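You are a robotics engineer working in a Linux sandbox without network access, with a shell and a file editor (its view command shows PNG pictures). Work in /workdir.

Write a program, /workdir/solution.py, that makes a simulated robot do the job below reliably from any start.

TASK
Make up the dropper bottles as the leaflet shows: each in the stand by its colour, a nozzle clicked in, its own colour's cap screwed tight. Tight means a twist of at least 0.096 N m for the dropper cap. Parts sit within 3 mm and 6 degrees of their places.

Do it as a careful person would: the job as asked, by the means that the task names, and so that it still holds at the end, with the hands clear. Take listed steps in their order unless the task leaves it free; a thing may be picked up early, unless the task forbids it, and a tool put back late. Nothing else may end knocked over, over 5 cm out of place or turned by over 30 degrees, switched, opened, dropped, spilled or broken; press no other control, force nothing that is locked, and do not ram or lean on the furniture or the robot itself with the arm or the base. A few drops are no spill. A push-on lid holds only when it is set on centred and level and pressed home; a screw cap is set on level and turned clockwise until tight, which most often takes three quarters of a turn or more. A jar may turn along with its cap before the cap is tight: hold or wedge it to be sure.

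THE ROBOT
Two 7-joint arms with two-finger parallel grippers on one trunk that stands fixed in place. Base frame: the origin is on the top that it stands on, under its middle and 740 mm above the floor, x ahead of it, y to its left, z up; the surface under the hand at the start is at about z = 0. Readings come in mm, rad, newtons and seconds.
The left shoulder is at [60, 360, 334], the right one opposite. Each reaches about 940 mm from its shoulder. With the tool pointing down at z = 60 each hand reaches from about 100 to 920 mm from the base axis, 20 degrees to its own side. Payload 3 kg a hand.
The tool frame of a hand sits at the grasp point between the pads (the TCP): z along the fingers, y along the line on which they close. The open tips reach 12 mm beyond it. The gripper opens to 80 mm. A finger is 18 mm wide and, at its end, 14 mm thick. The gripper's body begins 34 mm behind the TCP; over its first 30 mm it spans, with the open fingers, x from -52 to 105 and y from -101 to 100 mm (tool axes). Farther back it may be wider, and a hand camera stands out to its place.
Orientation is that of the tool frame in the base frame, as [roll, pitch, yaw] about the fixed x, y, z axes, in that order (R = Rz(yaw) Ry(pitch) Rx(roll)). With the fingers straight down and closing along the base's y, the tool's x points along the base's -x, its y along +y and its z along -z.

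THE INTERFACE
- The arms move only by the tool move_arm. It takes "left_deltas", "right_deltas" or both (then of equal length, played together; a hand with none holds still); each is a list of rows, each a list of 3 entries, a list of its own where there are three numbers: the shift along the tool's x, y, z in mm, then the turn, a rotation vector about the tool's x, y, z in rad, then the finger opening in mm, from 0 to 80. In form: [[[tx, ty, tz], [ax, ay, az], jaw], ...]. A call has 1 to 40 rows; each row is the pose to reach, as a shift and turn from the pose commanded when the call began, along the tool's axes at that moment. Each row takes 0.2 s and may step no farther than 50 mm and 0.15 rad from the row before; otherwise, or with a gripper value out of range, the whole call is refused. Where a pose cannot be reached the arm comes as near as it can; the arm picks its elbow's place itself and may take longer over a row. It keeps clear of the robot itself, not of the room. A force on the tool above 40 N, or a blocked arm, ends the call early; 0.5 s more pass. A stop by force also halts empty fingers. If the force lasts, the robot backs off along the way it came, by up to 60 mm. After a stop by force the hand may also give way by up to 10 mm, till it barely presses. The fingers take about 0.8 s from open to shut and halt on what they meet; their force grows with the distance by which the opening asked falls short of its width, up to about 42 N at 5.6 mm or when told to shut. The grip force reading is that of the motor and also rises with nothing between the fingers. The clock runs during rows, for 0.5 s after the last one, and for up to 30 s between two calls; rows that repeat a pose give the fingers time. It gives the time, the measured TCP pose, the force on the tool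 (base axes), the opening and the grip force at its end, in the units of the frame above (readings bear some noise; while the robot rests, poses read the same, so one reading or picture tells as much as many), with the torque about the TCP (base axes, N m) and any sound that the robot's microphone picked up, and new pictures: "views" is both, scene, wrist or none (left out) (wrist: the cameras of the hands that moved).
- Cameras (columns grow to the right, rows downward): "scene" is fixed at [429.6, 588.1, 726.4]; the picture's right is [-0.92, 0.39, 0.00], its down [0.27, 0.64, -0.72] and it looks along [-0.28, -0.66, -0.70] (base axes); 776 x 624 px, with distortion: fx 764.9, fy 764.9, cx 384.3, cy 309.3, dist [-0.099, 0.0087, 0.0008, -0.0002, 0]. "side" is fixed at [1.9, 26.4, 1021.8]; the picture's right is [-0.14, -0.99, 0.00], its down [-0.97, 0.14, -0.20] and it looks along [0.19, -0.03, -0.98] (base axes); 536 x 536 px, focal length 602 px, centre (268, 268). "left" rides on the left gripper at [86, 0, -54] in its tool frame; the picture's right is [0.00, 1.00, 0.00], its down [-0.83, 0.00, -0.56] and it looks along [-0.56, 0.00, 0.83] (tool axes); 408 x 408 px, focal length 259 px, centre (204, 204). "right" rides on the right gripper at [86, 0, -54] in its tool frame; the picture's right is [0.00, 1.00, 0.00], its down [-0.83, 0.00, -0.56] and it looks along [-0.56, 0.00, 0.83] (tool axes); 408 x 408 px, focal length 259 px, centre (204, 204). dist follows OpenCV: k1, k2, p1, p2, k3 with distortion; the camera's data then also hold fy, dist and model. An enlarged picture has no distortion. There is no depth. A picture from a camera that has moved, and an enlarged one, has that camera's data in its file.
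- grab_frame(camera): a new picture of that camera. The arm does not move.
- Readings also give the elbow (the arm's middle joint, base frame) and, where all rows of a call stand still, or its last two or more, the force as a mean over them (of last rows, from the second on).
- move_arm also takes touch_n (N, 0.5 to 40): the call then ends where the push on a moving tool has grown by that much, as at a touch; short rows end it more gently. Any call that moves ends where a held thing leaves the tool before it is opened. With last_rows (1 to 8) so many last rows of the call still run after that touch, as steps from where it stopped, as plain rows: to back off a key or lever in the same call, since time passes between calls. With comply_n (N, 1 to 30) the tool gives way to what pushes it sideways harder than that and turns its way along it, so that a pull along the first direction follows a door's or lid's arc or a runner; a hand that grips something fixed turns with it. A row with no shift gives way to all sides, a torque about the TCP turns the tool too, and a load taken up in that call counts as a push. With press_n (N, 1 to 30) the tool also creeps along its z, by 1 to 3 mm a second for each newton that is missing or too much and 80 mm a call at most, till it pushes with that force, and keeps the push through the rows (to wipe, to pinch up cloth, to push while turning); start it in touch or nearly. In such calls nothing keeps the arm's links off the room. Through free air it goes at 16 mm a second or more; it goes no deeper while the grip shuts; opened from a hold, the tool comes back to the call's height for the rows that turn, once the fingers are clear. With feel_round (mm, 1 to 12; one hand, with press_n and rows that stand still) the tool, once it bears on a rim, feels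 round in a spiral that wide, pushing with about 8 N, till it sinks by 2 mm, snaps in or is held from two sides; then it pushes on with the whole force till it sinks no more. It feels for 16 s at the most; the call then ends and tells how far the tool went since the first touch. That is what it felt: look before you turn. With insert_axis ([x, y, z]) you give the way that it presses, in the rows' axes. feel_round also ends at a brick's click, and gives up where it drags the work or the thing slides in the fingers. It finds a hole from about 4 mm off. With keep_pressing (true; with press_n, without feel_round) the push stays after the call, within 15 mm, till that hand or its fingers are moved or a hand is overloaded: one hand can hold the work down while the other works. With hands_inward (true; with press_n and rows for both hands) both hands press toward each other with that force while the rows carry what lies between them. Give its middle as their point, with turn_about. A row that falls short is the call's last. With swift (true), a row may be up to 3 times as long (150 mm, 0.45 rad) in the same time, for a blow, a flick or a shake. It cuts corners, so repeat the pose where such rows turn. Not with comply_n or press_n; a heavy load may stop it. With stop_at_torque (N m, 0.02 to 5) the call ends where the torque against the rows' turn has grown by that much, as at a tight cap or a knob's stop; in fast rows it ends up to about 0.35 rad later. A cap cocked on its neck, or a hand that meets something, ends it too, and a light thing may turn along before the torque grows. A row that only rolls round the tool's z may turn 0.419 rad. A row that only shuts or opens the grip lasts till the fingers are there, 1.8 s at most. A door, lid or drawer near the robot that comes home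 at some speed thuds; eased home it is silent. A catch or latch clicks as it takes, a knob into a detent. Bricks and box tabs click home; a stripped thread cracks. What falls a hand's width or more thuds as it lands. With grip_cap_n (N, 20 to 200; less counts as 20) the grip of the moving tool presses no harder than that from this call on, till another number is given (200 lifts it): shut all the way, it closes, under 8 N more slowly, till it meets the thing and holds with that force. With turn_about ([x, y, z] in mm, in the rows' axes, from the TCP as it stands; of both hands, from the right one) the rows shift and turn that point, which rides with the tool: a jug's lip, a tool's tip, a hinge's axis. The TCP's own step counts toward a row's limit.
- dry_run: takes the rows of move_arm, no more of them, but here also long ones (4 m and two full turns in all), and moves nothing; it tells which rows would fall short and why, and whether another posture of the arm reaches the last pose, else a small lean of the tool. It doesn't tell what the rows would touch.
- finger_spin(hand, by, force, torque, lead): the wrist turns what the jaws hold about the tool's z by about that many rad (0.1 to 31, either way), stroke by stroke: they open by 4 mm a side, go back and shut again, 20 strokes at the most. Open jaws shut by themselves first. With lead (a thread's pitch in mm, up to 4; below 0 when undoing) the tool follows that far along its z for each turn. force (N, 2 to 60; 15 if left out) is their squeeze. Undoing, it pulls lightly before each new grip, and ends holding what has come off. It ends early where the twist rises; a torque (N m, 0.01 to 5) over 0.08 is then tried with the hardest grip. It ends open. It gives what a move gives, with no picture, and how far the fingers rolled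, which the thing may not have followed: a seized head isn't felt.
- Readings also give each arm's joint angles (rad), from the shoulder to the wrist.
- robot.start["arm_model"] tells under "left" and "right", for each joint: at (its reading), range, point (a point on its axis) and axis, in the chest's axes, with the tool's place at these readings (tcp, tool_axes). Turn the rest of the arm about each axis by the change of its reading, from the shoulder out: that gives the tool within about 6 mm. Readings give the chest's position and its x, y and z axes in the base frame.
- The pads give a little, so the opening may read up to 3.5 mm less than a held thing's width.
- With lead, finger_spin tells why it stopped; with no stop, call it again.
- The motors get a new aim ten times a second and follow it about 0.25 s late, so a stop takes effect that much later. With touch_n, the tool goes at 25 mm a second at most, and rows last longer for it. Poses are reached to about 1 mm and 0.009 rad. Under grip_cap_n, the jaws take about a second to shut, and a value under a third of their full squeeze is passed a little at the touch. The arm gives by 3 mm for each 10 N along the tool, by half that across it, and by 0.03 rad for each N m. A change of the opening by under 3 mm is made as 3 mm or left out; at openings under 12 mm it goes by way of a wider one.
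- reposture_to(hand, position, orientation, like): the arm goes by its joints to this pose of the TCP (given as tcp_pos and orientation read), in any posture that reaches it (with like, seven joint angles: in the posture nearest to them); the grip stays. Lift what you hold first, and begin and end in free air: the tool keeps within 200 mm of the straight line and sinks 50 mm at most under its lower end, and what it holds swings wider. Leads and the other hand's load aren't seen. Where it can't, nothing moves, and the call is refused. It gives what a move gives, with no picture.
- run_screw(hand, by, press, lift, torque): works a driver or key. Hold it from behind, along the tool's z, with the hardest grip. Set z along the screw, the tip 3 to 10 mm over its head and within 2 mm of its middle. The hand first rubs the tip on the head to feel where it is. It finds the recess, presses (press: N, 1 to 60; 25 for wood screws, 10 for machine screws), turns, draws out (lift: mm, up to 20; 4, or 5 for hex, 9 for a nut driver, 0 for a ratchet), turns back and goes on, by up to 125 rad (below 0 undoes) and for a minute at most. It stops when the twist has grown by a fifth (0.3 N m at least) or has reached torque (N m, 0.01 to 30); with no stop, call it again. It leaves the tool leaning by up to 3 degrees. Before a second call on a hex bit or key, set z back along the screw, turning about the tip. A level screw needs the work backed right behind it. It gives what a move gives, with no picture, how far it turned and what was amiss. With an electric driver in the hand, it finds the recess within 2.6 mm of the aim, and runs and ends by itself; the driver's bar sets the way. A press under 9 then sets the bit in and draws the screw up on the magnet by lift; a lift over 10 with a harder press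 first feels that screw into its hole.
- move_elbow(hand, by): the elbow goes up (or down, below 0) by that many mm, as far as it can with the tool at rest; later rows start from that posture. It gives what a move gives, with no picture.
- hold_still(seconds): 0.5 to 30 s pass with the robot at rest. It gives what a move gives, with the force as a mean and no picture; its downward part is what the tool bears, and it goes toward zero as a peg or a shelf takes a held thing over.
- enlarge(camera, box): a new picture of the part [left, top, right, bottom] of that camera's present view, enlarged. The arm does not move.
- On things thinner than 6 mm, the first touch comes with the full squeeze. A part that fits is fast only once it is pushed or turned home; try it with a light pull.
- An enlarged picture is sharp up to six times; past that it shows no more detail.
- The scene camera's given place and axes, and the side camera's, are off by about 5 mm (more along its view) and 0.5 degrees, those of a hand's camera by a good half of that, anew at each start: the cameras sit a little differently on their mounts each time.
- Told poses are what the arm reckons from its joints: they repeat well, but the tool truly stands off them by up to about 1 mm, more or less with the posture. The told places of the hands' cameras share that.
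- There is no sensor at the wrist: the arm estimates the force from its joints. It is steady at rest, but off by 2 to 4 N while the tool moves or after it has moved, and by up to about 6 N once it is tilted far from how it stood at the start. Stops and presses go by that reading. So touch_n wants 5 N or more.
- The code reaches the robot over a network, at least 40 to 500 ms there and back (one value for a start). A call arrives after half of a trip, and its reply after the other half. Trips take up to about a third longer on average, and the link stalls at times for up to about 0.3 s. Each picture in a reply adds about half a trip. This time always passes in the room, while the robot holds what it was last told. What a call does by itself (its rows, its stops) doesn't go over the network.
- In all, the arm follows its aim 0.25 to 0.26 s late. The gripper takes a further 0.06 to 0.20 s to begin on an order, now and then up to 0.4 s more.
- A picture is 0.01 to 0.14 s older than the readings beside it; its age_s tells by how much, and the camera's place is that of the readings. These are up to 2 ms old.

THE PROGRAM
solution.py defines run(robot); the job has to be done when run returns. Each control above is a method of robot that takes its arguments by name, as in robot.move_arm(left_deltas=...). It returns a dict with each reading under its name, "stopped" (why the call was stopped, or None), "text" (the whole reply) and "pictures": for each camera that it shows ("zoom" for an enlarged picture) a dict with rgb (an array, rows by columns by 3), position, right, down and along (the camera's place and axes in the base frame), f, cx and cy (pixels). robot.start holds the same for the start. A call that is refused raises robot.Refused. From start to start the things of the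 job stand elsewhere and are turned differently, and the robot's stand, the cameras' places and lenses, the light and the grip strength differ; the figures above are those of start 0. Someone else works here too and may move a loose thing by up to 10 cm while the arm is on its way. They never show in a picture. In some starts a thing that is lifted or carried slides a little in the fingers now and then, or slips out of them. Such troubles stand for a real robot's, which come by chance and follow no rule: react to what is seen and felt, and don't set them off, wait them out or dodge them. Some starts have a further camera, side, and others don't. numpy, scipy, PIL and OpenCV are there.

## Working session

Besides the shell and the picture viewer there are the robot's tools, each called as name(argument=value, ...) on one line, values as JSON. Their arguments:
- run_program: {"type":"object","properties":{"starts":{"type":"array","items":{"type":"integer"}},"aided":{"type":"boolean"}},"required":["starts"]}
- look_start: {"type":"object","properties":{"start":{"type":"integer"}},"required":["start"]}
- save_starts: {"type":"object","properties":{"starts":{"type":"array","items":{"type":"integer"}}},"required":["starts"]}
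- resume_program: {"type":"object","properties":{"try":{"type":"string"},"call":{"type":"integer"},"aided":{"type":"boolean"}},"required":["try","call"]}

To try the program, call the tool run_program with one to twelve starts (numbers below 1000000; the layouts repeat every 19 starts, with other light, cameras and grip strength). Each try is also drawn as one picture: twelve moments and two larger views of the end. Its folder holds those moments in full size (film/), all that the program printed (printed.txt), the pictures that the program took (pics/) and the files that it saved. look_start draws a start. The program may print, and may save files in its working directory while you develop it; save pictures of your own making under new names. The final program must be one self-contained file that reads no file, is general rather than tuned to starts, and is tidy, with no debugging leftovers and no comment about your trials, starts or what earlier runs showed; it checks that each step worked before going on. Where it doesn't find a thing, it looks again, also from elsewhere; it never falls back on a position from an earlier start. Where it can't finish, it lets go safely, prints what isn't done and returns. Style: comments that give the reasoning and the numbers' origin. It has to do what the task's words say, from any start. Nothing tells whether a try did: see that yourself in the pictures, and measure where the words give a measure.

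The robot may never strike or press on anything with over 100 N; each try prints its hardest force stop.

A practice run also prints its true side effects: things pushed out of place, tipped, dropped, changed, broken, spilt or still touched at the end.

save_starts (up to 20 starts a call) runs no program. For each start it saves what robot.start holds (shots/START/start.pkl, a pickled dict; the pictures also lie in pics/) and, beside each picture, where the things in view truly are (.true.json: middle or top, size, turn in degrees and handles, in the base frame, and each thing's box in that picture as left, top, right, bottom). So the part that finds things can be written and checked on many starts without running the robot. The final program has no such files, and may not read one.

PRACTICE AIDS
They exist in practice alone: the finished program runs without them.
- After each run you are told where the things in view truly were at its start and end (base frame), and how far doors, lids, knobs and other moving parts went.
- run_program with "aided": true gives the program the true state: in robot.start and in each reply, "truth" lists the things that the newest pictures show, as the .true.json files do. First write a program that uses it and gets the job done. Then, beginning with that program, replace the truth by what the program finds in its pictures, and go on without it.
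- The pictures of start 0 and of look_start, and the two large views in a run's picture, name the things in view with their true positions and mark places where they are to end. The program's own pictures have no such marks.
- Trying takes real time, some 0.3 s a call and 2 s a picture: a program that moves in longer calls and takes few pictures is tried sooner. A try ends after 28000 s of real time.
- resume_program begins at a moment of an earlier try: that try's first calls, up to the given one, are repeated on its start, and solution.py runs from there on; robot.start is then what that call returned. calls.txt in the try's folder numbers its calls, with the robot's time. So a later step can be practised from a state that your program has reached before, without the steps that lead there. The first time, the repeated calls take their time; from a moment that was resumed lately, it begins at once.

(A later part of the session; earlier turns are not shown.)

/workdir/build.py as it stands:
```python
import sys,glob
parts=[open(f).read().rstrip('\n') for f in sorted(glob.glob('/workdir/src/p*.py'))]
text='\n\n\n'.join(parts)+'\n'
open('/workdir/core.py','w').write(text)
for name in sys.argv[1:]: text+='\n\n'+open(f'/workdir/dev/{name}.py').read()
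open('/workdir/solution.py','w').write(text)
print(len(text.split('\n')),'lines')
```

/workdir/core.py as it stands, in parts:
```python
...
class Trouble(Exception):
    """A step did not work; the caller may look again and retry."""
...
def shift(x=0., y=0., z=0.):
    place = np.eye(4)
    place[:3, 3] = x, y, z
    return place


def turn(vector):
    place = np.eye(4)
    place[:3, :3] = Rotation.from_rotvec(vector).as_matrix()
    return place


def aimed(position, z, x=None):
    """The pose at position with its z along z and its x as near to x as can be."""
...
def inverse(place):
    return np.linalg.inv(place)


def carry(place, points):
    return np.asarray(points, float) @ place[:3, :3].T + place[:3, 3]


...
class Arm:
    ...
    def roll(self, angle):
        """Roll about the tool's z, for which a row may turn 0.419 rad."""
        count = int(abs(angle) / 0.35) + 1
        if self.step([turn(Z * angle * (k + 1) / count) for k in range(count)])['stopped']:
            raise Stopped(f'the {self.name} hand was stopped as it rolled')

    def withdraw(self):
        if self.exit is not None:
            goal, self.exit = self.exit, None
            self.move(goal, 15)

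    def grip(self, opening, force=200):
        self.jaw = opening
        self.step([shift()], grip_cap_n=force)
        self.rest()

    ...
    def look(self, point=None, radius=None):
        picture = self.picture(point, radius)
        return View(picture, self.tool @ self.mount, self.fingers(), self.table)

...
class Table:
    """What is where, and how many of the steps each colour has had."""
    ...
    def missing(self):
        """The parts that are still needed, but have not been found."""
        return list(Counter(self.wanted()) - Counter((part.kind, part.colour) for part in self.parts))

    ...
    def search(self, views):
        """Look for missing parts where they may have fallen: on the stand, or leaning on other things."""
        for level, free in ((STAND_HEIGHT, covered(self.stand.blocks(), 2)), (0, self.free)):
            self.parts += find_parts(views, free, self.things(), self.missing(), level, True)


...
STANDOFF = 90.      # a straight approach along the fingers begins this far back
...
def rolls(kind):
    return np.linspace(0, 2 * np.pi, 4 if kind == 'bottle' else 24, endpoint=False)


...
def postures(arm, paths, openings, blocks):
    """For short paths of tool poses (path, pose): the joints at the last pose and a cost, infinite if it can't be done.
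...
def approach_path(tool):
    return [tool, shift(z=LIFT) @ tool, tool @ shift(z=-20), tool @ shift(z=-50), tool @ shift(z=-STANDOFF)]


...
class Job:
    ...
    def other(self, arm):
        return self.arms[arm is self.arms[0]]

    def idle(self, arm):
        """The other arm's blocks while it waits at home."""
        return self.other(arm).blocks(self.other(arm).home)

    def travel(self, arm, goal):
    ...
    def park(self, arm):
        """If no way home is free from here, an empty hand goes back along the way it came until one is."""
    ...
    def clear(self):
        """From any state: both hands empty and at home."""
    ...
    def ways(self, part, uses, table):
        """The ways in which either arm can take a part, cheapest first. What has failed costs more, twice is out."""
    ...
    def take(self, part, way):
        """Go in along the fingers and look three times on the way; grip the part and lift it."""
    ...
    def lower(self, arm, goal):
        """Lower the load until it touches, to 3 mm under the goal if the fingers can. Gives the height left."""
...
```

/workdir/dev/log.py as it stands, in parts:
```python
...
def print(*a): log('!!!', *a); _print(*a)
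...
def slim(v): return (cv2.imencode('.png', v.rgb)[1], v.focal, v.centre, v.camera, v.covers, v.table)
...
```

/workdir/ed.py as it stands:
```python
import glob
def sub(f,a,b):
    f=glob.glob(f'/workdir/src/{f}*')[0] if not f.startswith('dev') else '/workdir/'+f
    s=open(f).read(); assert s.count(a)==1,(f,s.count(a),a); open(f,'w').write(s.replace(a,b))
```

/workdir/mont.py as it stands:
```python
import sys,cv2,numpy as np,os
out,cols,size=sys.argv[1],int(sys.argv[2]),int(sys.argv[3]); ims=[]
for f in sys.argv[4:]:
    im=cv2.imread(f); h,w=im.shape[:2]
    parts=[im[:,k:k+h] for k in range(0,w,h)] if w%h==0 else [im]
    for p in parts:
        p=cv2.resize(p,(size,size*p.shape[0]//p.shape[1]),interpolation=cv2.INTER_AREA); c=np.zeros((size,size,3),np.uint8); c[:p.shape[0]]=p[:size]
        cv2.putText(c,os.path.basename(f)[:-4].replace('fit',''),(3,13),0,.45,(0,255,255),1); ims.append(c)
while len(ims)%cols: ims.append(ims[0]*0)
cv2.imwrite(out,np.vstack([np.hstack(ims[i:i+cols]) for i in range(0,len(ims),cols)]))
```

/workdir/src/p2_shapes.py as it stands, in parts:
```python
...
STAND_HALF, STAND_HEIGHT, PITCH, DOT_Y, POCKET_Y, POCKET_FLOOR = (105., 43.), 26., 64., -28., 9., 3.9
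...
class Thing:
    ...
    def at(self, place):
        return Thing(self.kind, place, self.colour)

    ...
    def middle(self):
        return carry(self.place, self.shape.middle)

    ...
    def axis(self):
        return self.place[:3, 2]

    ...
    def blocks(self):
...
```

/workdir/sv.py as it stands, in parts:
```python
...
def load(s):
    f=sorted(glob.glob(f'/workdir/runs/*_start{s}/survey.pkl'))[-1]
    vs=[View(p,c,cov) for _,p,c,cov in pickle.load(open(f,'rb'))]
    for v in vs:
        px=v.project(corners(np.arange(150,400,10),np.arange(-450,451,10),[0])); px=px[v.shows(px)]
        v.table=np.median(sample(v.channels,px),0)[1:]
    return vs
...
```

run_program(starts=[48,51,41,42,45,53])

```text
start 48: the program ran to its end; ended at 1303 s after 1367 calls; force stops 0; side effects: none; picture: runs/043_start48/film.png
truly, at the start (base frame, mm): bottle stand middle [356.0, 26.0, 13.0], turned -106.0 degrees; paint bottle middle [271.0, 301.0, 39.0], turned 19.0 degrees; paint bottle middle [270.0, 212.0, 39.0], turned -111.0 degrees; paint bottle middle [213.0, 81.0, 39.0], turned 143.0 degrees; dropper nozzle middle [124.0, -143.0, 6.0], turned -149.0 degrees; dropper cap middle [245.0, -280.0, 13.0], turned -18.0 degrees; dropper nozzle middle [372.0, -265.0, 6.0], turned -121.0 degrees; dropper cap middle [373.0, -328.0, 13.0], turned -51.0 degrees; dropper nozzle middle [437.0, -164.0, 6.0], turned 49.0 degrees; dropper cap middle [206.0, -139.0, 13.0], turned -156.0 degrees; dropper leaflet middle [608.0, -111.0, 133.0], turned -91.0 degrees; paint pot middle [630.0, -470.0, 44.0], turned -93.0 degrees; nozzle holder middle [330.0, -175.0, 8.0], turned -90.0 degrees; paint pot middle [580.0, -560.0, 44.0], turned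 -66.0 degrees; box lid middle [595.0, 460.0, 147.0], turned -90.0 degrees
truly, at the end (base frame, mm): bottle stand middle [357.0, 26.0, 13.0], turned -106.0 degrees; paint bottle middle [384.0, 85.0, 43.0], turned -16.0 degrees; paint bottle middle [367.0, 24.0, 43.0], turned -106.0 degrees; paint bottle middle [349.0, -38.0, 43.0], turned 164.0 degrees; dropper nozzle middle [384.0, 86.0, 92.0], turned -166.0 degrees; dropper cap middle [245.0, -280.0, 13.0], turned -18.0 degrees; dropper nozzle middle [367.0, 24.0, 92.0], turned 179.0 degrees; dropper cap middle [373.0, -328.0, 13.0], turned -51.0 degrees; dropper nozzle middle [398.0, -12.0, 6.0], turned -52.0 degrees; dropper cap middle [206.0, -139.0, 13.0], turned -156.0 degrees
the nozzle slipped out of the right hand; looking again
no loose nozzle is to be seen; looking again
no loose nozzle is to be seen; looking again
no loose nozzle is to be seen; looking again
no loose nozzle is to be seen; looking again
no loose nozzle is to be seen; looking again
no loose nozzle is to be seen; looking again
no loose nozzle is to be seen; looking again
no loose nozzle is to be seen; looking again
Not done: red cap, yellow cap, blue nozzle, blue cap

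start 51: the program ran to its end; ended at 1537 s after 1006 calls; force stops 0; side effects: none; picture: runs/043_start51/film.png
truly, at the start (base frame, mm): bottle stand middle [347.0, 10.0, 13.0], turned 175.0 degrees; paint bottle middle [306.0, 234.0, 39.0], turned 9.0 degrees; paint bottle middle [415.0, 122.0, 39.0], turned 102.0 degrees; paint bottle middle [105.0, 166.0, 39.0], turned -155.0 degrees; dropper nozzle middle [220.0, -94.0, 6.0], turned -177.0 degrees; dropper cap middle [378.0, -291.0, 13.0], turned 127.0 degrees; dropper nozzle middle [329.0, -106.0, 6.0], turned 152.0 degrees; dropper cap middle [130.0, -102.0, 13.0], turned 87.0 degrees; dropper nozzle middle [429.0, -138.0, 6.0], turned 37.0 degrees; dropper cap middle [304.0, -230.0, 22.0], turned -92.0 degrees; dropper leaflet middle [590.0, -45.0, 133.0], turned -84.0 degrees; paint pot middle [630.0, -470.0, 44.0], turned -93.0 degrees; nozzle holder middle [330.0, -175.0, 8.0], turned -90.0 degrees; paint pot middle [580.0, -560.0, 44.0], turned -66.0 degrees; box lid middle [595.0, 460.0, 147.0], turned -90.0 degrees; storage box middle [595.0, 460.0, 76.0], turned -90.0 degrees
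truly, at the end (base frame, mm): bottle stand middle [348.0, 10.0, 13.0], turned 175.0 degrees; paint bottle middle [412.0, -6.0, 43.0], turned -95.0 degrees; paint bottle middle [348.0, 0.0, 43.0], turned 83.0 degrees; paint bottle middle [284.0, 6.0, 43.0], turned -95.0 degrees; dropper nozzle middle [284.0, 6.0, 92.0], turned -78.0 degrees; dropper cap middle [412.0, -6.0, 90.0], turned 37.0 degrees; dropper nozzle middle [412.0, -6.0, 92.0], turned 159.0 degrees; dropper cap middle [348.0, 0.0, 90.0], turned 53.0 degrees; dropper nozzle middle [348.0, 0.0, 92.0], turned -37.0 degrees; dropper cap middle [284.0, 6.0, 90.0], turned -113.0 degrees
the red cap cannot be taken as planned; planning anew
All three bottles are made up.

start 41: the program ran to its end; ended at 1992 s after 1422 calls; force stops 0; side effects: none; picture: runs/043_start41/film.png
truly, at the start (base frame, mm): bottle stand middle [311.0, 5.0, 13.0], turned -90.0 degrees; paint bottle middle [96.0, 80.0, 39.0], turned -172.0 degrees; paint bottle middle [276.0, 207.0, 39.0], turned 44.0 degrees; paint bottle middle [205.0, 67.0, 39.0], turned 20.0 degrees; dropper nozzle middle [210.0, -149.0, 6.0], turned 144.0 degrees; dropper cap middle [401.0, -243.0, 13.0], turned 9.0 degrees; dropper nozzle middle [285.0, -220.0, 6.0], turned 165.0 degrees; dropper cap middle [190.0, -295.0, 13.0], turned -9.0 degrees; dropper nozzle middle [414.0, 11.0, 6.0], turned 45.0 degrees; dropper cap middle [271.0, -319.0, 13.0], turned 173.0 degrees; box lid middle [595.0, 460.0, 147.0], turned -90.0 degrees; storage box middle [595.0, 460.0, 76.0], turned -90.0 degrees; dropper leaflet middle [549.0, -19.0, 133.0], turned -89.0 degrees; nozzle holder middle [330.0, -175.0, 8.0], turned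 -90.0 degrees; paint pot middle [630.0, -470.0, 44.0], turned -93.0 degrees; paint pot middle [580.0, -560.0, 44.0], turned -66.0 degrees
truly, at the end (base frame, mm): bottle stand middle [312.0, 6.0, 13.0], turned -90.0 degrees; paint bottle middle [321.0, 71.0, 43.0], turned 0.0 degrees; paint bottle middle [322.0, 6.0, 43.0], turned 90.0 degrees; paint bottle middle [321.0, -58.0, 43.0], turned 90.0 degrees; dropper nozzle middle [321.0, 71.0, 92.0], turned -152.0 degrees; dropper cap middle [321.0, 71.0, 90.0], turned 45.0 degrees; dropper nozzle middle [322.0, 6.0, 92.0], turned -179.0 degrees; dropper cap middle [322.0, 6.0, 90.0], turned 60.0 degrees; dropper nozzle middle [321.0, -58.0, 92.0], turned 163.0 degrees; dropper cap middle [321.0, -58.0, 90.0], turned 78.0 degrees
the yellow bottle slipped out of the right hand; looking again
the red bottle slipped out of the right hand; looking again
the red bottle is no longer where it was; looking again
the red bottle slipped out of the right hand; looking again
the left arm fell short by 23 mm and 0.00 rad; planning anew
All three bottles are made up.

start 42: the program ran to its end; ended at 1311 s after 1064 calls; force stops 0; side effects: none; picture: runs/043_start42/film.png
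truly, at the start (base frame, mm): bottle stand middle [305.0, 58.0, 13.0], turned -19.0 degrees; paint bottle middle [145.0, 209.0, 39.0], turned -179.0 degrees; paint bottle middle [375.0, 171.0, 39.0], turned 7.0 degrees; paint bottle middle [245.0, 205.0, 39.0], turned -113.0 degrees; dropper nozzle middle [199.0, -96.0, 13.0], turned -147.0 degrees; dropper cap middle [386.0, -271.0, 13.0], turned -54.0 degrees; dropper nozzle middle [244.0, -180.0, 6.0], turned -2.0 degrees; dropper cap middle [85.0, -122.0, 13.0], turned 138.0 degrees; dropper nozzle middle [410.0, -191.0, 6.0], turned -61.0 degrees; dropper cap middle [301.0, -230.0, 13.0], turned -138.0 degrees; dropper leaflet middle [536.0, 71.0, 133.0], turned -90.0 degrees; box lid middle [545.0, 510.0, 147.0], turned -90.0 degrees; paint pot middle [580.0, -420.0, 44.0], turned -93.0 degrees; storage box middle [545.0, 510.0, 76.0], turned -90.0 degrees; paint pot middle [530.0, -510.0, 44.0], turned -66.0 degrees
truly, at the end (base frame, mm): bottle stand middle [306.0, 59.0, 13.0], turned -19.0 degrees; paint bottle middle [248.0, 90.0, 43.0], turned 161.0 degrees; paint bottle middle [308.0, 69.0, 43.0], turned -21.0 degrees; paint bottle middle [369.0, 48.0, 43.0], turned 69.0 degrees; dropper nozzle middle [369.0, 48.0, 92.0], turned -39.0 degrees; dropper cap middle [248.0, 90.0, 90.0], turned 71.0 degrees; dropper nozzle middle [248.0, 90.0, 92.0], turned 178.0 degrees; dropper cap middle [308.0, 69.0, 90.0], turned 41.0 degrees; dropper nozzle middle [308.0, 69.0, 92.0], turned -157.0 degrees; dropper cap middle [369.0, 48.0, 90.0], turned 55.0 degrees
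All three bottles are made up.

start 45: the program ran to its end; ended at 1514 s after 1309 calls; force stops 0; side effects: none; picture: runs/043_start45/film.png
truly, at the start (base frame, mm): bottle stand middle [291.0, 14.0, 13.0], turned 177.0 degrees; paint bottle middle [403.0, 207.0, 39.0], turned -21.0 degrees; paint bottle middle [341.0, 150.0, 39.0], turned -157.0 degrees; paint bottle middle [232.0, 210.0, 39.0], turned -87.0 degrees; dropper nozzle middle [123.0, -116.0, 6.0], turned 164.0 degrees; dropper cap middle [373.0, -278.0, 13.0], turned 129.0 degrees; dropper nozzle middle [250.0, -136.0, 6.0], turned -109.0 degrees; dropper cap middle [233.0, -269.0, 13.0], turned -67.0 degrees; dropper nozzle middle [437.0, -191.0, 26.0], turned -83.0 degrees; dropper cap middle [247.0, -203.0, 13.0], turned 78.0 degrees; dropper leaflet middle [566.0, 70.0, 133.0], turned -87.0 degrees; box lid middle [595.0, 460.0, 147.0], turned -90.0 degrees; paint pot middle [630.0, -470.0, 44.0], turned -93.0 degrees; nozzle holder middle [393.0, -196.0, 8.0], turned -83.0 degrees; storage box middle [595.0, 460.0, 76.0], turned -90.0 degrees; paint pot middle [580.0, -560.0, 44.0], turned -66.0 degrees
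truly, at the end (base frame, mm): bottle stand middle [291.0, 15.0, 13.0], turned 177.0 degrees; paint bottle middle [354.0, 2.0, 43.0], turned 177.0 degrees; paint bottle middle [290.0, 5.0, 43.0], turned 177.0 degrees; paint bottle middle [227.0, 8.0, 43.0], turned -3.0 degrees; dropper cap middle [354.0, 2.0, 90.0], turned 57.0 degrees; dropper nozzle middle [290.0, 6.0, 92.0], turned 178.0 degrees; dropper cap middle [290.0, 5.0, 90.0], turned 27.0 degrees; dropper nozzle middle [227.0, 8.0, 92.0], turned -39.0 degrees; dropper cap middle [227.0, 8.0, 90.0], turned 55.0 degrees
the red bottle slipped out of the right hand; looking again
the red bottle cannot be taken as planned; planning anew
the red bottle slipped out of the right hand; looking again
the left arm fell short by 12 mm and 0.05 rad; planning anew
the left arm fell short by 28 mm and 0.01 rad; planning anew
the left arm fell short by 50 mm and 0.00 rad; planning anew
the left arm fell short by 12 mm and 0.05 rad; planning anew
the left arm fell short by 21 mm and 0.02 rad; looking again
the left arm fell short by 45 mm and 0.10 rad; planning anew
the yellow cap has slid in the right hand; planning anew
All three bottles are made up.

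start 53: the program ran to its end; ended at 1989 s after 1253 calls; force stops 0; side effects: none; picture: runs/043_start53/film.png
truly, at the start (base frame, mm): bottle stand middle [261.0, 211.0, 13.0], turned -170.0 degrees; paint bottle middle [177.0, 427.0, 39.0], turned -105.0 degrees; paint bottle middle [385.0, 336.0, 39.0], turned -57.0 degrees; paint bottle middle [280.0, 377.0, 39.0], turned 100.0 degrees; dropper nozzle middle [96.0, 128.0, 6.0], turned -148.0 degrees; dropper cap middle [427.0, -88.0, 13.0], turned 0.0 degrees; dropper nozzle middle [384.0, 88.0, 6.0], turned -17.0 degrees; dropper cap middle [109.0, -21.0, 13.0], turned -93.0 degrees; dropper nozzle middle [459.0, 30.0, 6.0], turned 42.0 degrees; dropper cap middle [179.0, -106.0, 13.0], turned 11.0 degrees; box lid middle [595.0, 660.0, 147.0], turned -90.0 degrees; dropper leaflet middle [601.0, 198.0, 133.0], turned -93.0 degrees; storage box middle [595.0, 660.0, 76.0], turned -90.0 degrees; nozzle holder middle [330.0, 25.0, 8.0], turned -90.0 degrees
truly, at the end (base frame, mm): bottle stand middle [262.0, 212.0, 13.0], turned -170.0 degrees; paint bottle middle [327.0, 213.0, 43.0], turned -82.0 degrees; paint bottle middle [264.0, 202.0, 43.0], turned -170.0 degrees; paint bottle middle [200.0, 192.0, 43.0], turned -80.0 degrees; dropper nozzle middle [200.0, 193.0, 92.0], turned -170.0 degrees; dropper cap middle [327.0, 213.0, 90.0], turned 69.0 degrees; dropper nozzle middle [327.0, 213.0, 92.0], turned -169.0 degrees; dropper cap middle [264.0, 202.0, 90.0], turned 1.0 degrees; dropper nozzle middle [264.0, 202.0, 92.0], turned -115.0 degrees; dropper cap middle [200.0, 192.0, 90.0], turned 17.0 degrees
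the blue bottle slipped out of the right hand; looking again
the yellow bottle has slid in the right hand; planning anew
the yellow cap is no longer where it was; looking again
All three bottles are made up.
```

View /workdir/runs/043_start48/film.png

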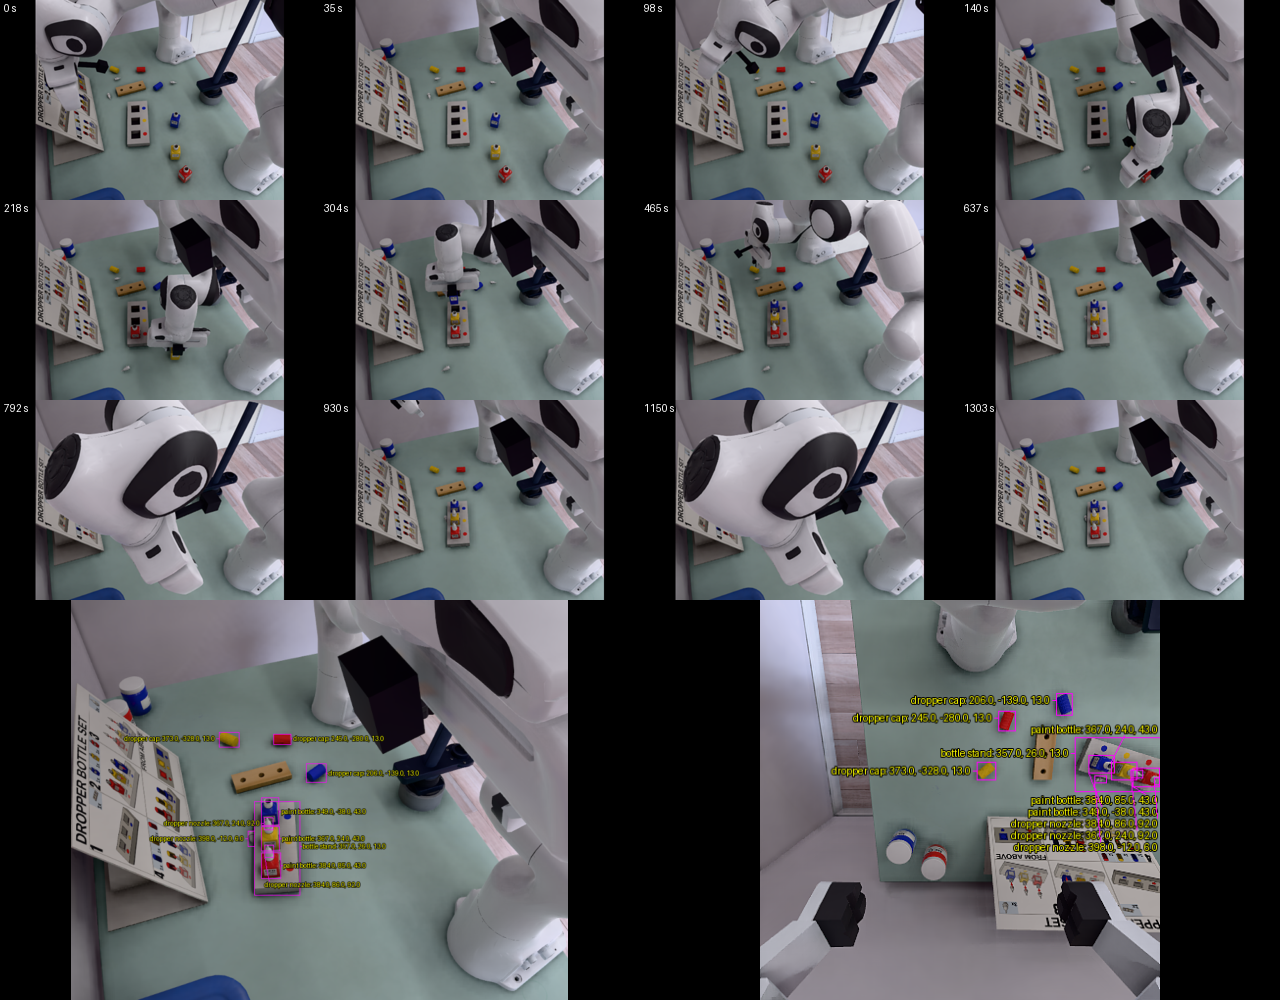

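```bash
cd /workdir && ls runs/043_start48 runs/043_start48/film; ls runs/043_start48/pics | wc -l; ls runs/043_start48/pics | tail -12; grep -n -E "grab_frame|left the tool" runs/043_start48/calls.txt | cut -c1-160 | head -30; cat dev/log.py | head -60; cat sv.py
```

```text
runs/043_start48:
calls.txt
film
film.png
pics
printed.txt
solution.py

runs/043_start48/film:
00_0s.png
01_35s.png
02_98s.png
03_140s.png
04_218s.png
05_304s.png
06_465s.png
07_637s.png
08_792s.png
09_930s.png
10_1150s.png
11_1303s.png
1478
994_left.json
994_left.png
995_zoom.json
995_zoom.png
996_zoom.json
996_zoom.png
997_zoom.json
997_zoom.png
998_zoom.json
998_zoom.png
999_zoom.json
999_zoom.png
15:15 17.1 s grab_frame
28:28 23.4 s grab_frame
49:49 37.4 s grab_frame
62:62 43.6 s grab_frame
503:503 612.0 s grab_frame
516:516 618.2 s grab_frame
530:530 626.7 s grab_frame
543:543 633.0 s grab_frame
557:557 646.6 s grab_frame
570:570 652.9 s grab_frame
584:584 661.1 s grab_frame
597:597 667.5 s grab_frame
611:611 702.1 s grab_frame
624:624 709.6 s grab_frame
638:638 717.7 s grab_frame
651:651 723.7 s grab_frame
665:665 736.5 s grab_frame
678:678 742.8 s grab_frame
692:692 751.1 s grab_frame
705:705 757.5 s grab_frame
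719:719 793.9 s grab_frame
732:732 799.9 s grab_frame
746:746 807.8 s grab_frame
759:759 813.9 s grab_frame
773:773 827.6 s grab_frame
786:786 833.9 s grab_frame
800:800 842.2 s grab_frame
813:813 848.4 s grab_frame
827:827 883.9 s grab_frame
840:840 890.2 s grab_frame
import pickle, re, time as _time, sys as _sys, traceback
np.set_printoptions(precision=2, suppress=True, linewidth=170)
LOGF = open('log.txt', 'w'); _T0 = _time.time(); _print = print
def log(*a): _print(*a, file=LOGF, flush=True)
def print(*a): log('!!!', *a); _print(*a)
def extra(reply):
    return [l for l in reply['text'].split('\n') if l and not l.startswith(('t:', 'left_', 'right_', 'chest', 'left joints', 'right joints', 'head pan'))]
_call = Arm.call
def call(self, control, **a):
    try: r = _call(self, control, **a)
    except Trouble as e: log('   X', self.name, control, e); raise
    h = self.name
    if control != 'hold_still' or extra(r):
        opt = {k: v for k, v in a.items() if not k.endswith('deltas') and k not in ('hand', 'position', 'orientation', 'like')}
        n = len(a.get(h + '_deltas', []))
        dq = np.abs(self.joints - a['like']).max() if 'like' in a else 0
        log(f"      {r['t']:.1f} {h[0]} {control} {n or ''} {opt or ''} p={r[h+'_tcp_pos']} F={r[h+'_contact_force']} Mz={r[h+'_moment'][2]} w={r[h+'_grip_width']}", f'DQ={dq:.2f}' if dq > .05 else '', extra(r) or "")
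    return r
Arm.call = call
NDRAW = [0]; FITS = []; INSIDE = [0]
def draw(tag, views, shape=None, place=None, blocks=()):
    ims = []
    for v in views:
        im = v.rgb[..., ::-1].copy()
        if shape is not None:
            for p in outline(v, shape, place, blocks)[1]: cv2.circle(im, (int(round(p[0])), int(round(p[1]))), 1, (0, 255, 0), -1)
        ims.append(im)
    NDRAW[0] += 1; cv2.imwrite(f'fit{NDRAW[0]:03d}_{tag}.jpg', np.hstack(ims)); return NDRAW[0]
_fit = fit
def fit(views, shape, place, spread=FLAT, reach=3., blocks=(), axes=np.eye(3)):
    r = _fit(views, shape, place, spread, reach, blocks, axes)
    if INSIDE[0] == 1: FITS.append((views, shape, place, spread, reach, blocks, axes, r))
    return r
def quiet(f):
    def g(*a, **k):
        old, INSIDE[0] = INSIDE[0], 2
        try: return f(*a, **k)
        finally: INSIDE[0] = old
    return g
identify = quiet(identify)
def slim(v): return (cv2.imencode('.png', v.rgb)[1], v.focal, v.centre, v.camera, v.covers, v.table)
def watch(name):
    f = getattr(Job, name)
    def g(self, *a, **k):
        old, INSIDE[0] = INSIDE[0], 1; FITS.clear()
        try: return f(self, *a, **k)
        finally:
            INSIDE[0] = old
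            if FITS:
                views, shape, start, spread, reach, blocks, axes, (place, match) = max(FITS, key=lambda x: x[-1][1])
                kind = {id(s): n for n, s in [*SHAPES.items(), ('neck', NECK)]}[id(shape)]
                n = draw(f'{name[8:12]}_{kind}', views[-1:], shape, place, blocks); start = FITS[0][2]
                d = (carry(place, shape.middle) - carry(start, shape.middle)) @ axes; w = rotation_of(place @ inverse(start)) @ axes
                log(f'   {name} {kind} #{n} match={match:.2f} fits={len(FITS)} d={d} w={w} at={place[:3, 3]}')
                pickle.dump((name, kind, [slim(v) for v in views], start, spread, reach, [(b.place, b.half, b.rounding) for b in blocks if isinstance(b, Block)], axes, place, match), open(f'fit{n:03d}.pkl', 'wb'))
                FITS.clear()
    setattr(Job, name, g)
for _n in ('measure_fixtures', 'measure_resting', 'measure_held', 'measure_seat', 'look_at_seat', 'look_at_cap'): watch(_n)
def trace(name, show):
    f = getattr(Job, name)
import pickle,glob,numpy as np,cv2,time
from core import *
from layouts import truth
np.set_printoptions(precision=2,suppress=True,linewidth=170)
def load(s):
    f=sorted(glob.glob(f'/workdir/runs/*_start{s}/survey.pkl'))[-1]
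    vs=[View(p,c,cov) for _,p,c,cov in pickle.load(open(f,'rb'))]
    for v in vs:
        px=v.project(corners(np.arange(150,400,10),np.arange(-450,451,10),[0])); px=px[v.shows(px)]
        v.table=np.median(sample(v.channels,px),0)[1:]
    return vs
def tr(s,name): return [t for t in truth(s) if name in t['name']]
def views_of(f):
    vs,stage,dots=pickle.load(open(f,'rb')); out=[]
    for png,focal,centre,camera,covers,table in vs:
        if isinstance(table,list): table=(5*table[0],table[1])
        v=View(dict(rgb=cv2.imdecode(png,1),f=focal,cx=centre[0]+.5,cy=centre[1]+.5),camera,(),table); v.covers=covers; out.append(v)
    return out,stage,dots
def crops(vs,p,r,f=lambda v:v.rgb[...,::-1],size=200):
    ims=[]
    for v in vs:
        c=v.project(np.array(p,float)); h=r*v.scale(np.array(p,float)); M=np.array([[size/2/h,0,0],[0,size/2/h,0]]); M[:,2]=size/2-c*size/2/h
        im=f(v)
        if im.ndim==2: im=cv2.merge([(np.clip(im,0,1)*255).astype(np.uint8)]*3)
        ims.append(cv2.warpAffine(np.ascontiguousarray(im),M,(size,size)))
    return np.hstack(ims)

def unslim(s):
    png,focal,centre,camera,covers,table=s
    if isinstance(table,list): table=(5*table[0],table[1])
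    v=View(dict(rgb=cv2.imdecode(png,1),f=focal,cx=centre[0]+.5,cy=centre[1]+.5),camera,(),table); v.covers=covers; return v
```

```bash
cd /workdir && ls dev; sed -n '60,140p' dev/log.py; for f in dev/res*.py; do echo "## $f"; cat $f; done 2>/dev/null | head -60; sed -n '484,503p' runs/043_start48/calls.txt
```

```text
cap1.py
cap2.py
collect.py
e1.py
e2.py
guard.py
log.py
phys.py
probe.py
res.py
rig.py
rig2.py
stick.py
    f = getattr(Job, name)
    def g(self, *a, **k):
        log(f"{name.upper()} t={self.arms[0].readings['t']:.0f} real={_time.time() - _T0:.0f}", show(self, *a)); r = f(self, *a, **k)
        if name in ('press', 'lower'): log('   ->', r)
        return r
    setattr(Job, name, g)
trace('take', lambda s, p, w: f'{p} at {p.middle} axis {p.axis} leans={p.leans} {w.arm.name} {w.grasp.use} open={w.grasp.opening:.0f} cost={w.cost:.1f}')
for _n in ('hand_over', 'put_in', 'screw'): trace(_n, lambda s, a, c, *r: f'{a.name} {c}')
for _n in ('put_down', 'press', 'lower', 'peel', 'check_hold'): trace(_n, lambda s, a, *r: a.name)
for _n in ('survey', 'clear', 'resume'): trace(_n, lambda s, *r: r)
_close = Job.close
def close(self, arm, part, width):
    try: _close(self, arm, part, width)
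    finally:
        ph = ''
        if str(part) == 'cap' and 'truth' in arm.readings:
            T = arm.robot.grab_frame(camera=arm.name)['truth']; c = [t for t in T if 'cap' in t['name'] and np.linalg.norm(t['centre'] - arm.tool[:3, 3]) < 25]
            if c: ph = f"phase={(np.degrees(np.arctan2(arm.tool[1, 0], arm.tool[0, 0])) - c[0]['yaw'] + 15) % 30 - 15:.1f} off={carry(inverse(arm.tool), c[0]['centre']).round(1)}"
        log(f'   close {arm.name} {part} w={arm.opening}', ph)
Job.close = close
_twist = Job.twist
def twist(self, arm, span, free):
    q = arm.joints[6]; r = _twist(self, arm, span, free); log(f'   twist span={span:.1f} free={free:.1f} turned={abs(arm.joints[6] - q):.2f} w={arm.opening} -> {r}'); return r
Job.twist = twist
_read = Table.read; NREAD = [0]
def read(self, views):
    NREAD[0] += 1; pickle.dump(([slim(v) for v in views], self.stage, self.dots), open(f'survey{NREAD[0]}.pkl', 'wb'))
    quiet(_read)(self, views)
    log('   table', self.dots, self.stand.place[:2, 3], [f'{p} {p.middle.round()} {"L" * p.leans}' for p in self.parts], 'missing', self.missing())
Table.read = read
_search = Table.search
def search(self, views):
    quiet(_search)(self, views)
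    log('   table searched', [f'{p} {p.middle.round()} {p.axis} {"L" * p.leans}' for p in self.parts], 'missing', self.missing())
Table.search = search
_run = run
def run(robot):
    pickle.dump(dict(robot.start, pictures=None), open('readings.pkl', 'wb'))
    try: _run(robot)
    except Exception: log(traceback.format_exc()); raise
    log('END', _time.time() - _T0)
## dev/res.py
def setup(robot, start, mounts=None):
    R = pickle.load(open(f'/workdir/shots/{start}/start.pkl', 'rb')); R['whole'] = R['pictures']; R.update(robot.start)
    L, Rt = Arm(robot, 'left', R), Arm(robot, 'right', R)
    return L, Rt
484 586.1 s hold_still
485 586.9 s move_arm
486 588.1 s hold_still
487 588.9 s move_arm
488 590.1 s hold_still
489 590.9 s move_arm
490 592.4 s move_arm
491 593.5 s hold_still
492 594.8 s move_arm
493 595.9 s hold_still
494 599.7 s reposture_to
495 601.2 s reposture_to
496 602.3 s move_arm
497 603.5 s hold_still
498 604.9 s move_arm
499 607.6 s reposture_to
500 609.3 s reposture_to
501 610.7 s move_arm
502 611.9 s hold_still
503 612.0 s grab_frame
```

```bash
cd /workdir && cat t_mock.py; cat runs/043_start48/pics/504_zoom.json; cat runs/043_start48/pics/503_left.json
```

```text
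from sv import *
import sys,core,traceback
class Fake:
    class Refused(Exception): pass
    def __init__(s,n):
        R=pickle.load(open(sorted(glob.glob(f'/workdir/runs/*_start{n}/readings.pkl'))[-1],'rb')); s.start=dict(R,pictures=None)
def setq(a,q):
    T=a.chain.forward(q[None])[0][0]; R=a.readings; n=a.name
    R[n+'_joint angles']=q.tolist(); R[n+'_tcp_pos']=T[:3,3].tolist(); R[n+'_orientation']=Rotation.from_matrix(T[:3,:3]).as_euler('xyz').tolist()
LOG=[]
def follow(a,poses,**k):
    for p in poses[::3]+[poses[-1]] if isinstance(poses,list) else list(poses[::3])+[poses[-1]]:
        q,ok=a.chain.solve([p],a.joints)
        if not ok[0]: LOG.append('SHORT')
        setq(a,q[0])
Arm.follow=follow; Arm.repose=lambda a,q:(LOG.append(">"),setq(a,q[-1])); Arm.rest=lambda a:None; Arm.settle=lambda a,g,**k:a.move(g)
def grip(a,o,f=200): a.jaw=o; a.readings[a.name+'_grip_width']=o
Arm.grip=grip; Arm.look=lambda *a:None
Job.close=lambda s,a,p,w:a.grip(w or 15); Job.measure_fixtures=lambda *a:None
def mr(s,p,v,r=8):
    if r>8 and abs(p.axis[2])<.9: p.place=p.laid_flat().place
Job.measure_resting=mr
Job.measure_held=lambda s,h,v:h.held.place; Job.measure_seat=lambda s,a,k,c:s.table.seat(k,c); Job.look_at_seat=lambda s,a,k,c,seat,*r:seat
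Job.check_hold=lambda s,a,p:p
Job.lower=lambda s,a,g:(a.move(g),0)[1]; Job.press=lambda s,a:True
def screw(s,a,c,seat): LOG.append(f'roll{sum(free_roll(a,s.table.blocks(c)+s.idle(a))):.1f}'); return seat
Job.screw=screw
_take=Job.take
def take(s,p,w): LOG.append(f'\n   {p}{p.middle[:2].round()} {w.arm.name[0]}:{w.grasp.use}/{w.grasp.width:.0f}/{w.cost:.1f}'); _take(s,p,w)
Job.take=take
_pd=Job.put_down
def pd(s,a,*r): _pd(s,a,*r); LOG.append(f'PUT{s.table.parts[-1].middle[:2].round()}')
Job.put_down=pd
_m=core.meeting
def m(g,t,n,b):
    r=_m(g,t,n,b); LOG.append(f'meet{g.chain.forward(r[0][None])[0][0][:3,3].round()}'); return r
core.meeting=m
def sim(n,T):
    J=Job(Fake(n)); J.table=T; LOG.clear(); t0=time.time()
    for a in J.arms: setq(a,a.home)
    J.survey=lambda:None
    try: J.work(); J.clear(); res='ok'
    except Trouble as e: res=f'TROUBLE {e}'
    return res,time.time()-t0
if __name__=='__main__':
    for n in map(int,sys.argv[2:]):
        res,t=sim(n,pickle.load(open(f'v/world{n}.pkl','rb')))
        text=' '.join(LOG).replace('> ','>')
        print('==',n,res,round(t),text if sys.argv[1]=='v' else ''.join('\n'+l for l in text.split('\n') if 'PUT' in l or 'SHORT' in l or (res!='ok' and text.endswith(l))))cat: runs/043_start48/pics/504_zoom.json: No such file or directory
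cat: runs/043_start48/pics/503_left.json: No such file or directory
```

```bash
cd /workdir && cat > /tmp/e3.py <<'E'
from ed import sub
sub('p7', '''        self.table.search(views)

''', '''        self.table.search(views)
        self.look_round_stand()

    def look_round_stand(self):
        """The bottles may hide a fallen part from the lookouts, so look down each side of the stand, and on its top.

        At 380 mm the whole hand is higher than the leaflet; 70 mm out, it looks past the bottles to the stand's foot.
        """
        for side in (Y, -Y, X, -X, np.zeros(3)):
            foot = side * (*STAND_HALF, 0)
            foot, eye = carry(self.table.stand.place, [foot, foot + 70 * side + 380 * Z])
            options = []
            for arm in self.arms:
                paths = [[aimed(eye, foot - eye) @ turn(Z * roll) @ inverse(arm.mount)] for roll in rolls('cap')]
                joints, costs = postures(arm, paths, 80, self.table.blocks() + self.idle(arm))
                options += zip(costs + np.abs(joints - arm.joints).max(1), itertools.repeat(arm), joints)
            cost, arm, joints = min(options, key=first)
            if self.table.missing() and np.isfinite(cost):
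                with contextlib.suppress(Changed):      # no way leads there
                    self.park(self.other(arm))
                    self.travel(arm, joints)
                    self.table.search([arm.look(foot, 135)])

''')
E
PYTHONPATH=.:$PYTHONPATH python /tmp/e3.py
cat > dev/late.py <<'E'
_init = Job.__init__
def init(self, robot):
    R = pickle.load(open('/workdir/shots/48/start.pkl', 'rb'))
    class P:
        start = {**R, **robot.start, 'pictures': R['pictures']}
        def __getattr__(s, k): return getattr(robot, k)
    _init(self, P())
    self.table.stage = dict(red=2, yellow=2, blue=1); self.pending = {'blue'}
Job.__init__ = init
_search2 = Table.search; NS = [0]
def search2(self, views):
    NS[0] += 1
    if len(views) == 1: pickle.dump((slim(views[0]), self), open(f'side{NS[0]}.pkl', 'wb')) if 0 else pickle.dump(slim(views[0]), open(f'side{NS[0]}.pkl', 'wb')); cv2.imwrite(f'side{NS[0]}.png', views[0].rgb[..., ::-1])
    _search2(self, views)
Table.search = search2
_adv = Job.advance
def adv(self):
    if min(self.table.stage.values()) >= 2: raise SystemExit
    _adv(self)
Job.advance = adv
_run2 = run
def run(robot):
    try: _run2(robot)
    except SystemExit: print('stopped after nozzles')
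E
python build.py log late
```

```text
2282 lines
```

save_starts(starts=[48])

```text
shots/48: start.pkl, pics/000_scene.true.json, pics/000_right.true.json, pics/000_left.true.json, pics/000_side.true.json
```

resume_program(try="runs/043_start48", call=498)

```text
start 48: the program ran to its end; ended at 860 s after 260 calls; force stops 0; side effects: none; picture: runs/045_start48/film.png
truly, at the start (base frame, mm): bottle stand middle [356.0, 26.0, 13.0], turned -106.0 degrees; paint bottle middle [271.0, 301.0, 39.0], turned 19.0 degrees; paint bottle middle [270.0, 212.0, 39.0], turned -111.0 degrees; paint bottle middle [213.0, 81.0, 39.0], turned 143.0 degrees; dropper nozzle middle [124.0, -143.0, 6.0], turned -149.0 degrees; dropper cap middle [245.0, -280.0, 13.0], turned -18.0 degrees; dropper nozzle middle [372.0, -265.0, 6.0], turned -121.0 degrees; dropper cap middle [373.0, -328.0, 13.0], turned -51.0 degrees; dropper nozzle middle [437.0, -164.0, 6.0], turned 49.0 degrees; dropper cap middle [206.0, -139.0, 13.0], turned -156.0 degrees; dropper leaflet middle [608.0, -111.0, 133.0], turned -91.0 degrees; paint pot middle [630.0, -470.0, 44.0], turned -93.0 degrees; nozzle holder middle [330.0, -175.0, 8.0], turned -90.0 degrees; paint pot middle [580.0, -560.0, 44.0], turned -66.0 degrees; box lid middle [595.0, 460.0, 147.0], turned -90.0 degrees
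truly, at the end (base frame, mm): bottle stand middle [357.0, 26.0, 13.0], turned -106.0 degrees; paint bottle middle [385.0, 85.0, 43.0], turned -16.0 degrees; paint bottle middle [367.0, 24.0, 43.0], turned -106.0 degrees; paint bottle middle [349.0, -39.0, 43.0], turned 164.0 degrees; dropper nozzle middle [385.0, 85.0, 92.0], turned -165.0 degrees; dropper cap middle [245.0, -280.0, 13.0], turned -18.0 degrees; dropper nozzle middle [367.0, 24.0, 92.0], turned 180.0 degrees; dropper cap middle [373.0, -328.0, 13.0], turned -51.0 degrees; dropper nozzle middle [349.0, -39.0, 92.0], turned 43.0 degrees; dropper cap middle [206.0, -139.0, 13.0], turned -156.0 degrees; nozzle holder middle [330.0, -175.0, 8.0], turned -90.0 degrees; dropper leaflet middle [608.0, -111.0, 133.0], turned -91.0 degrees
the nozzle slipped out of the left hand; looking again
stopped after nozzles
```

```bash
cd /workdir && grep -v -E "^      [0-9]" runs/045_start48/log.txt | cut -c1-260 | head -60; ls runs/045_start48/side*; python mont.py /tmp/m.png 3 400 runs/045_start48/side*.png
```

```text
CLEAR t=607 real=443 ()
SURVEY t=611 real=446 ()
   table ('red', 'yellow', 'blue') [357.32  25.96] ['red cap [ 246. -281.   13.] ', 'yellow cap [ 375. -329.   13.] ', 'blue cap [ 207. -140.   12.] ', 'nozzle [467. 128.   6.] '] missing []
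RESUME t=651 real=492 ('blue',)
TAKE t=651 real=495 nozzle at [466.89 128.33   5.98] axis [-0.79 -0.56 -0.27] leans=False left move open=29 cost=2.5
   measure_resting nozzle #1 match=1.00 fits=1 d=[0.37 0.19 0.01] w=[-0.  0.  0.] at=[474.72 133.82   8.52]
   measure_resting nozzle #2 match=0.99 fits=1 d=[-0.   -0.03 -0.15] w=[-0.  0.  0.] at=[474.72 133.8    8.35]
   measure_resting nozzle #3 match=0.98 fits=1 d=[-0.12 -0.04 -0.29] w=[-0.  0.  0.] at=[474.6  133.77   8.04]
   close left nozzle w=15.8 
PUT_DOWN t=699 real=527 left
   X left reposture_to the nozzle slipped out of the left hand
!!! the nozzle slipped out of the left hand; looking again
CLEAR t=707 real=535 ()
SURVEY t=712 real=537 ()
   table ('red', 'yellow', 'blue') [357.35  25.7 ] ['red cap [ 246. -281.   13.] ', 'blue cap [ 207. -140.   12.] ', 'nozzle [341. 211.   6.] ', 'yellow cap [ 375. -329.   13.] '] missing []
TAKE t=740 real=580 nozzle at [340.63 211.11   5.9 ] axis [ 0.55  0.79 -0.27] leans=False right give open=24 cost=0.3
   measure_resting nozzle #4 match=1.00 fits=1 d=[0.98 0.48 0.1 ] w=[ 0.   -0.   -0.01] at=[336.36 204.09   8.54]
   measure_resting nozzle #5 match=1.00 fits=1 d=[-0.05 -0.05  0.16] w=[ 0. -0. -0.] at=[336.31 204.05   8.69]
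   measure_resting nozzle #6 match=0.97 fits=1 d=[ 0.03  0.05 -0.25] w=[ 0. -0.  0.] at=[336.34 204.09   8.43]
   close right nozzle w=10.2 
HAND_OVER t=774 real=601 right blue
   measure_held nozzle #7 match=0.91 fits=1 d=[ 0.16  0.43 -0.26] w=[0. 0. 0.] at=[389.58  -0.51 160.55]
   measure_held nozzle #8 match=0.89 fits=1 d=[-0.23  0.14 -0.08] w=[ 0. -0. -0.] at=[389.47  -0.39 160.77]
   measure_held nozzle #9 match=0.89 fits=1 d=[ 0.78 -0.46  0.02] w=[0.   0.   0.01] at=[389.88  -0.94 160.21]
   close left nozzle w=10.9 
PUT_IN t=818 real=643 left blue
   look_at_seat neck #10 match=0.72 fits=3 d=[ 0.08 -0.59  0.  ] w=[ 0.  0. -0.] at=[348.63 -38.92   3.9 ]
CHECK_HOLD t=822 real=649 left
   measure_held nozzle #11 match=0.97 fits=1 d=[-0.19  0.03  0.12] w=[-0. -0.  0.] at=[348.91 -38.63 116.98]
CHECK_HOLD t=831 real=661 left
   measure_held nozzle #12 match=1.00 fits=1 d=[-0.68  0.    0.48] w=[-0.  0.  0.] at=[348.6  -39.51  94.33]
PRESS t=831 real=662 left
   -> True
   look_at_seat nozzle #13 match=0.83 fits=6 d=[ 0.54 -0.    1.  ] w=[ 0.  0. -0.] at=[349.17 -38.92  82.8 ]
!!! stopped after nozzlesls: cannot access 'runs/045_start48/side*': No such file or directory
[ WARN:0@0.013] global loadsave.cpp:275 findDecoder imread_('runs/045_start48/side*.png'): can't open/read file: check file path/integrity
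Traceback (most recent call last):
  File "/workdir/mont.py", line 4, in <module>
    im=cv2.imread(f); h,w=im.shape[:2]
                          ^^^^^^^^
AttributeError: 'NoneType' object has no attribute 'shape'
```

```bash
cd /workdir && cat > dev/hide.py <<'E'
_search2 = Table.search; NS = [0]
def search2(self, views):
    NS[0] += 1
    if len(views) == 1:
        pickle.dump(slim(views[0]), open(f'side{NS[0]:02d}.pkl', 'wb')); cv2.imwrite(f'side{NS[0]:02d}.png', views[0].rgb[..., ::-1])
    pickle.dump(dict(stand=self.stand.place, stage=self.stage, dots=self.dots, free=self.free, parts=[(p.kind, p.place, p.colour) for p in self.parts]), open(f'state{NS[0]:02d}.pkl', 'wb'))
    _search2(self, views)
Table.search = search2
def lay(job, part, spot, azimuths):
    T = job.table; ways = job.ways(part, ['move'], T)[:25]
    for up in (0, 10, 20, 30, 45):
        for way in ways:
            for az in azimuths:
                place = shift(*spot[:2], spot[2] + up) @ turn(Z * (az - part.azimuth)) @ shift(-part.middle[0], -part.middle[1]) @ part.place
                q, c = postures(way.arm, [np.roll(approach_path(place @ way.grasp.hold), -2, 0)], way.grasp.opening - 4, T.blocks(part) + job.idle(way.arm))
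                if np.isfinite(c[0]):
                    log('LAY', part, spot, up); arm = way.arm
                    job.take(part, way); hold = arm.load[1]; job.travel(arm, q[0]); job.lower(arm, place @ hold)
                    arm.load = None; arm.grip(arm.opening + 6); arm.exit = arm.tool @ shift(z=-STANDOFF); arm.withdraw(); job.park(arm)
                    T.parts.append(part.at(shift(z=-up) @ place)); return
    log('CANNOT LAY', part)
_adv = Job.advance; DONE = []
def adv(self):
    T = self.table
    if min(T.stage.values()) >= 1 and not DONE:
        DONE.append(1); S = T.stand.place; s = np.sign(S[0, 1]); az = np.arctan2(S[1, 0], S[0, 0])
        nozzles = [p for p in T.parts if p.kind == 'nozzle' and p.axis[2] < 0.5]; caps = [p for p in T.parts if p.kind == 'cap' and abs(p.axis[2]) < 0.5]
        for part, spot, azs in ((nozzles[0], (40, s * 52.5, 0), (az, az + np.pi)), (caps[0], (-50, s * 57.5, 0), (az, az + np.pi)),
                                (nozzles[1], (-32, 9, 26), (az + np.pi / 2, az - np.pi / 2))):
            try: lay(self, part, carry(S, spot), azs)
            except Trouble as e: log('lay trouble', e); self.clear()
        T.parts = []; raise Trouble('parts hidden')
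    if min(T.stage.values()) >= 2: raise SystemExit
    _adv(self)
Job.advance = adv
_run2 = run
def run(robot):
    try: _run2(robot)
    except SystemExit: print('stopped after nozzles')
E
python build.py log hide
```

```text
2297 lines
```

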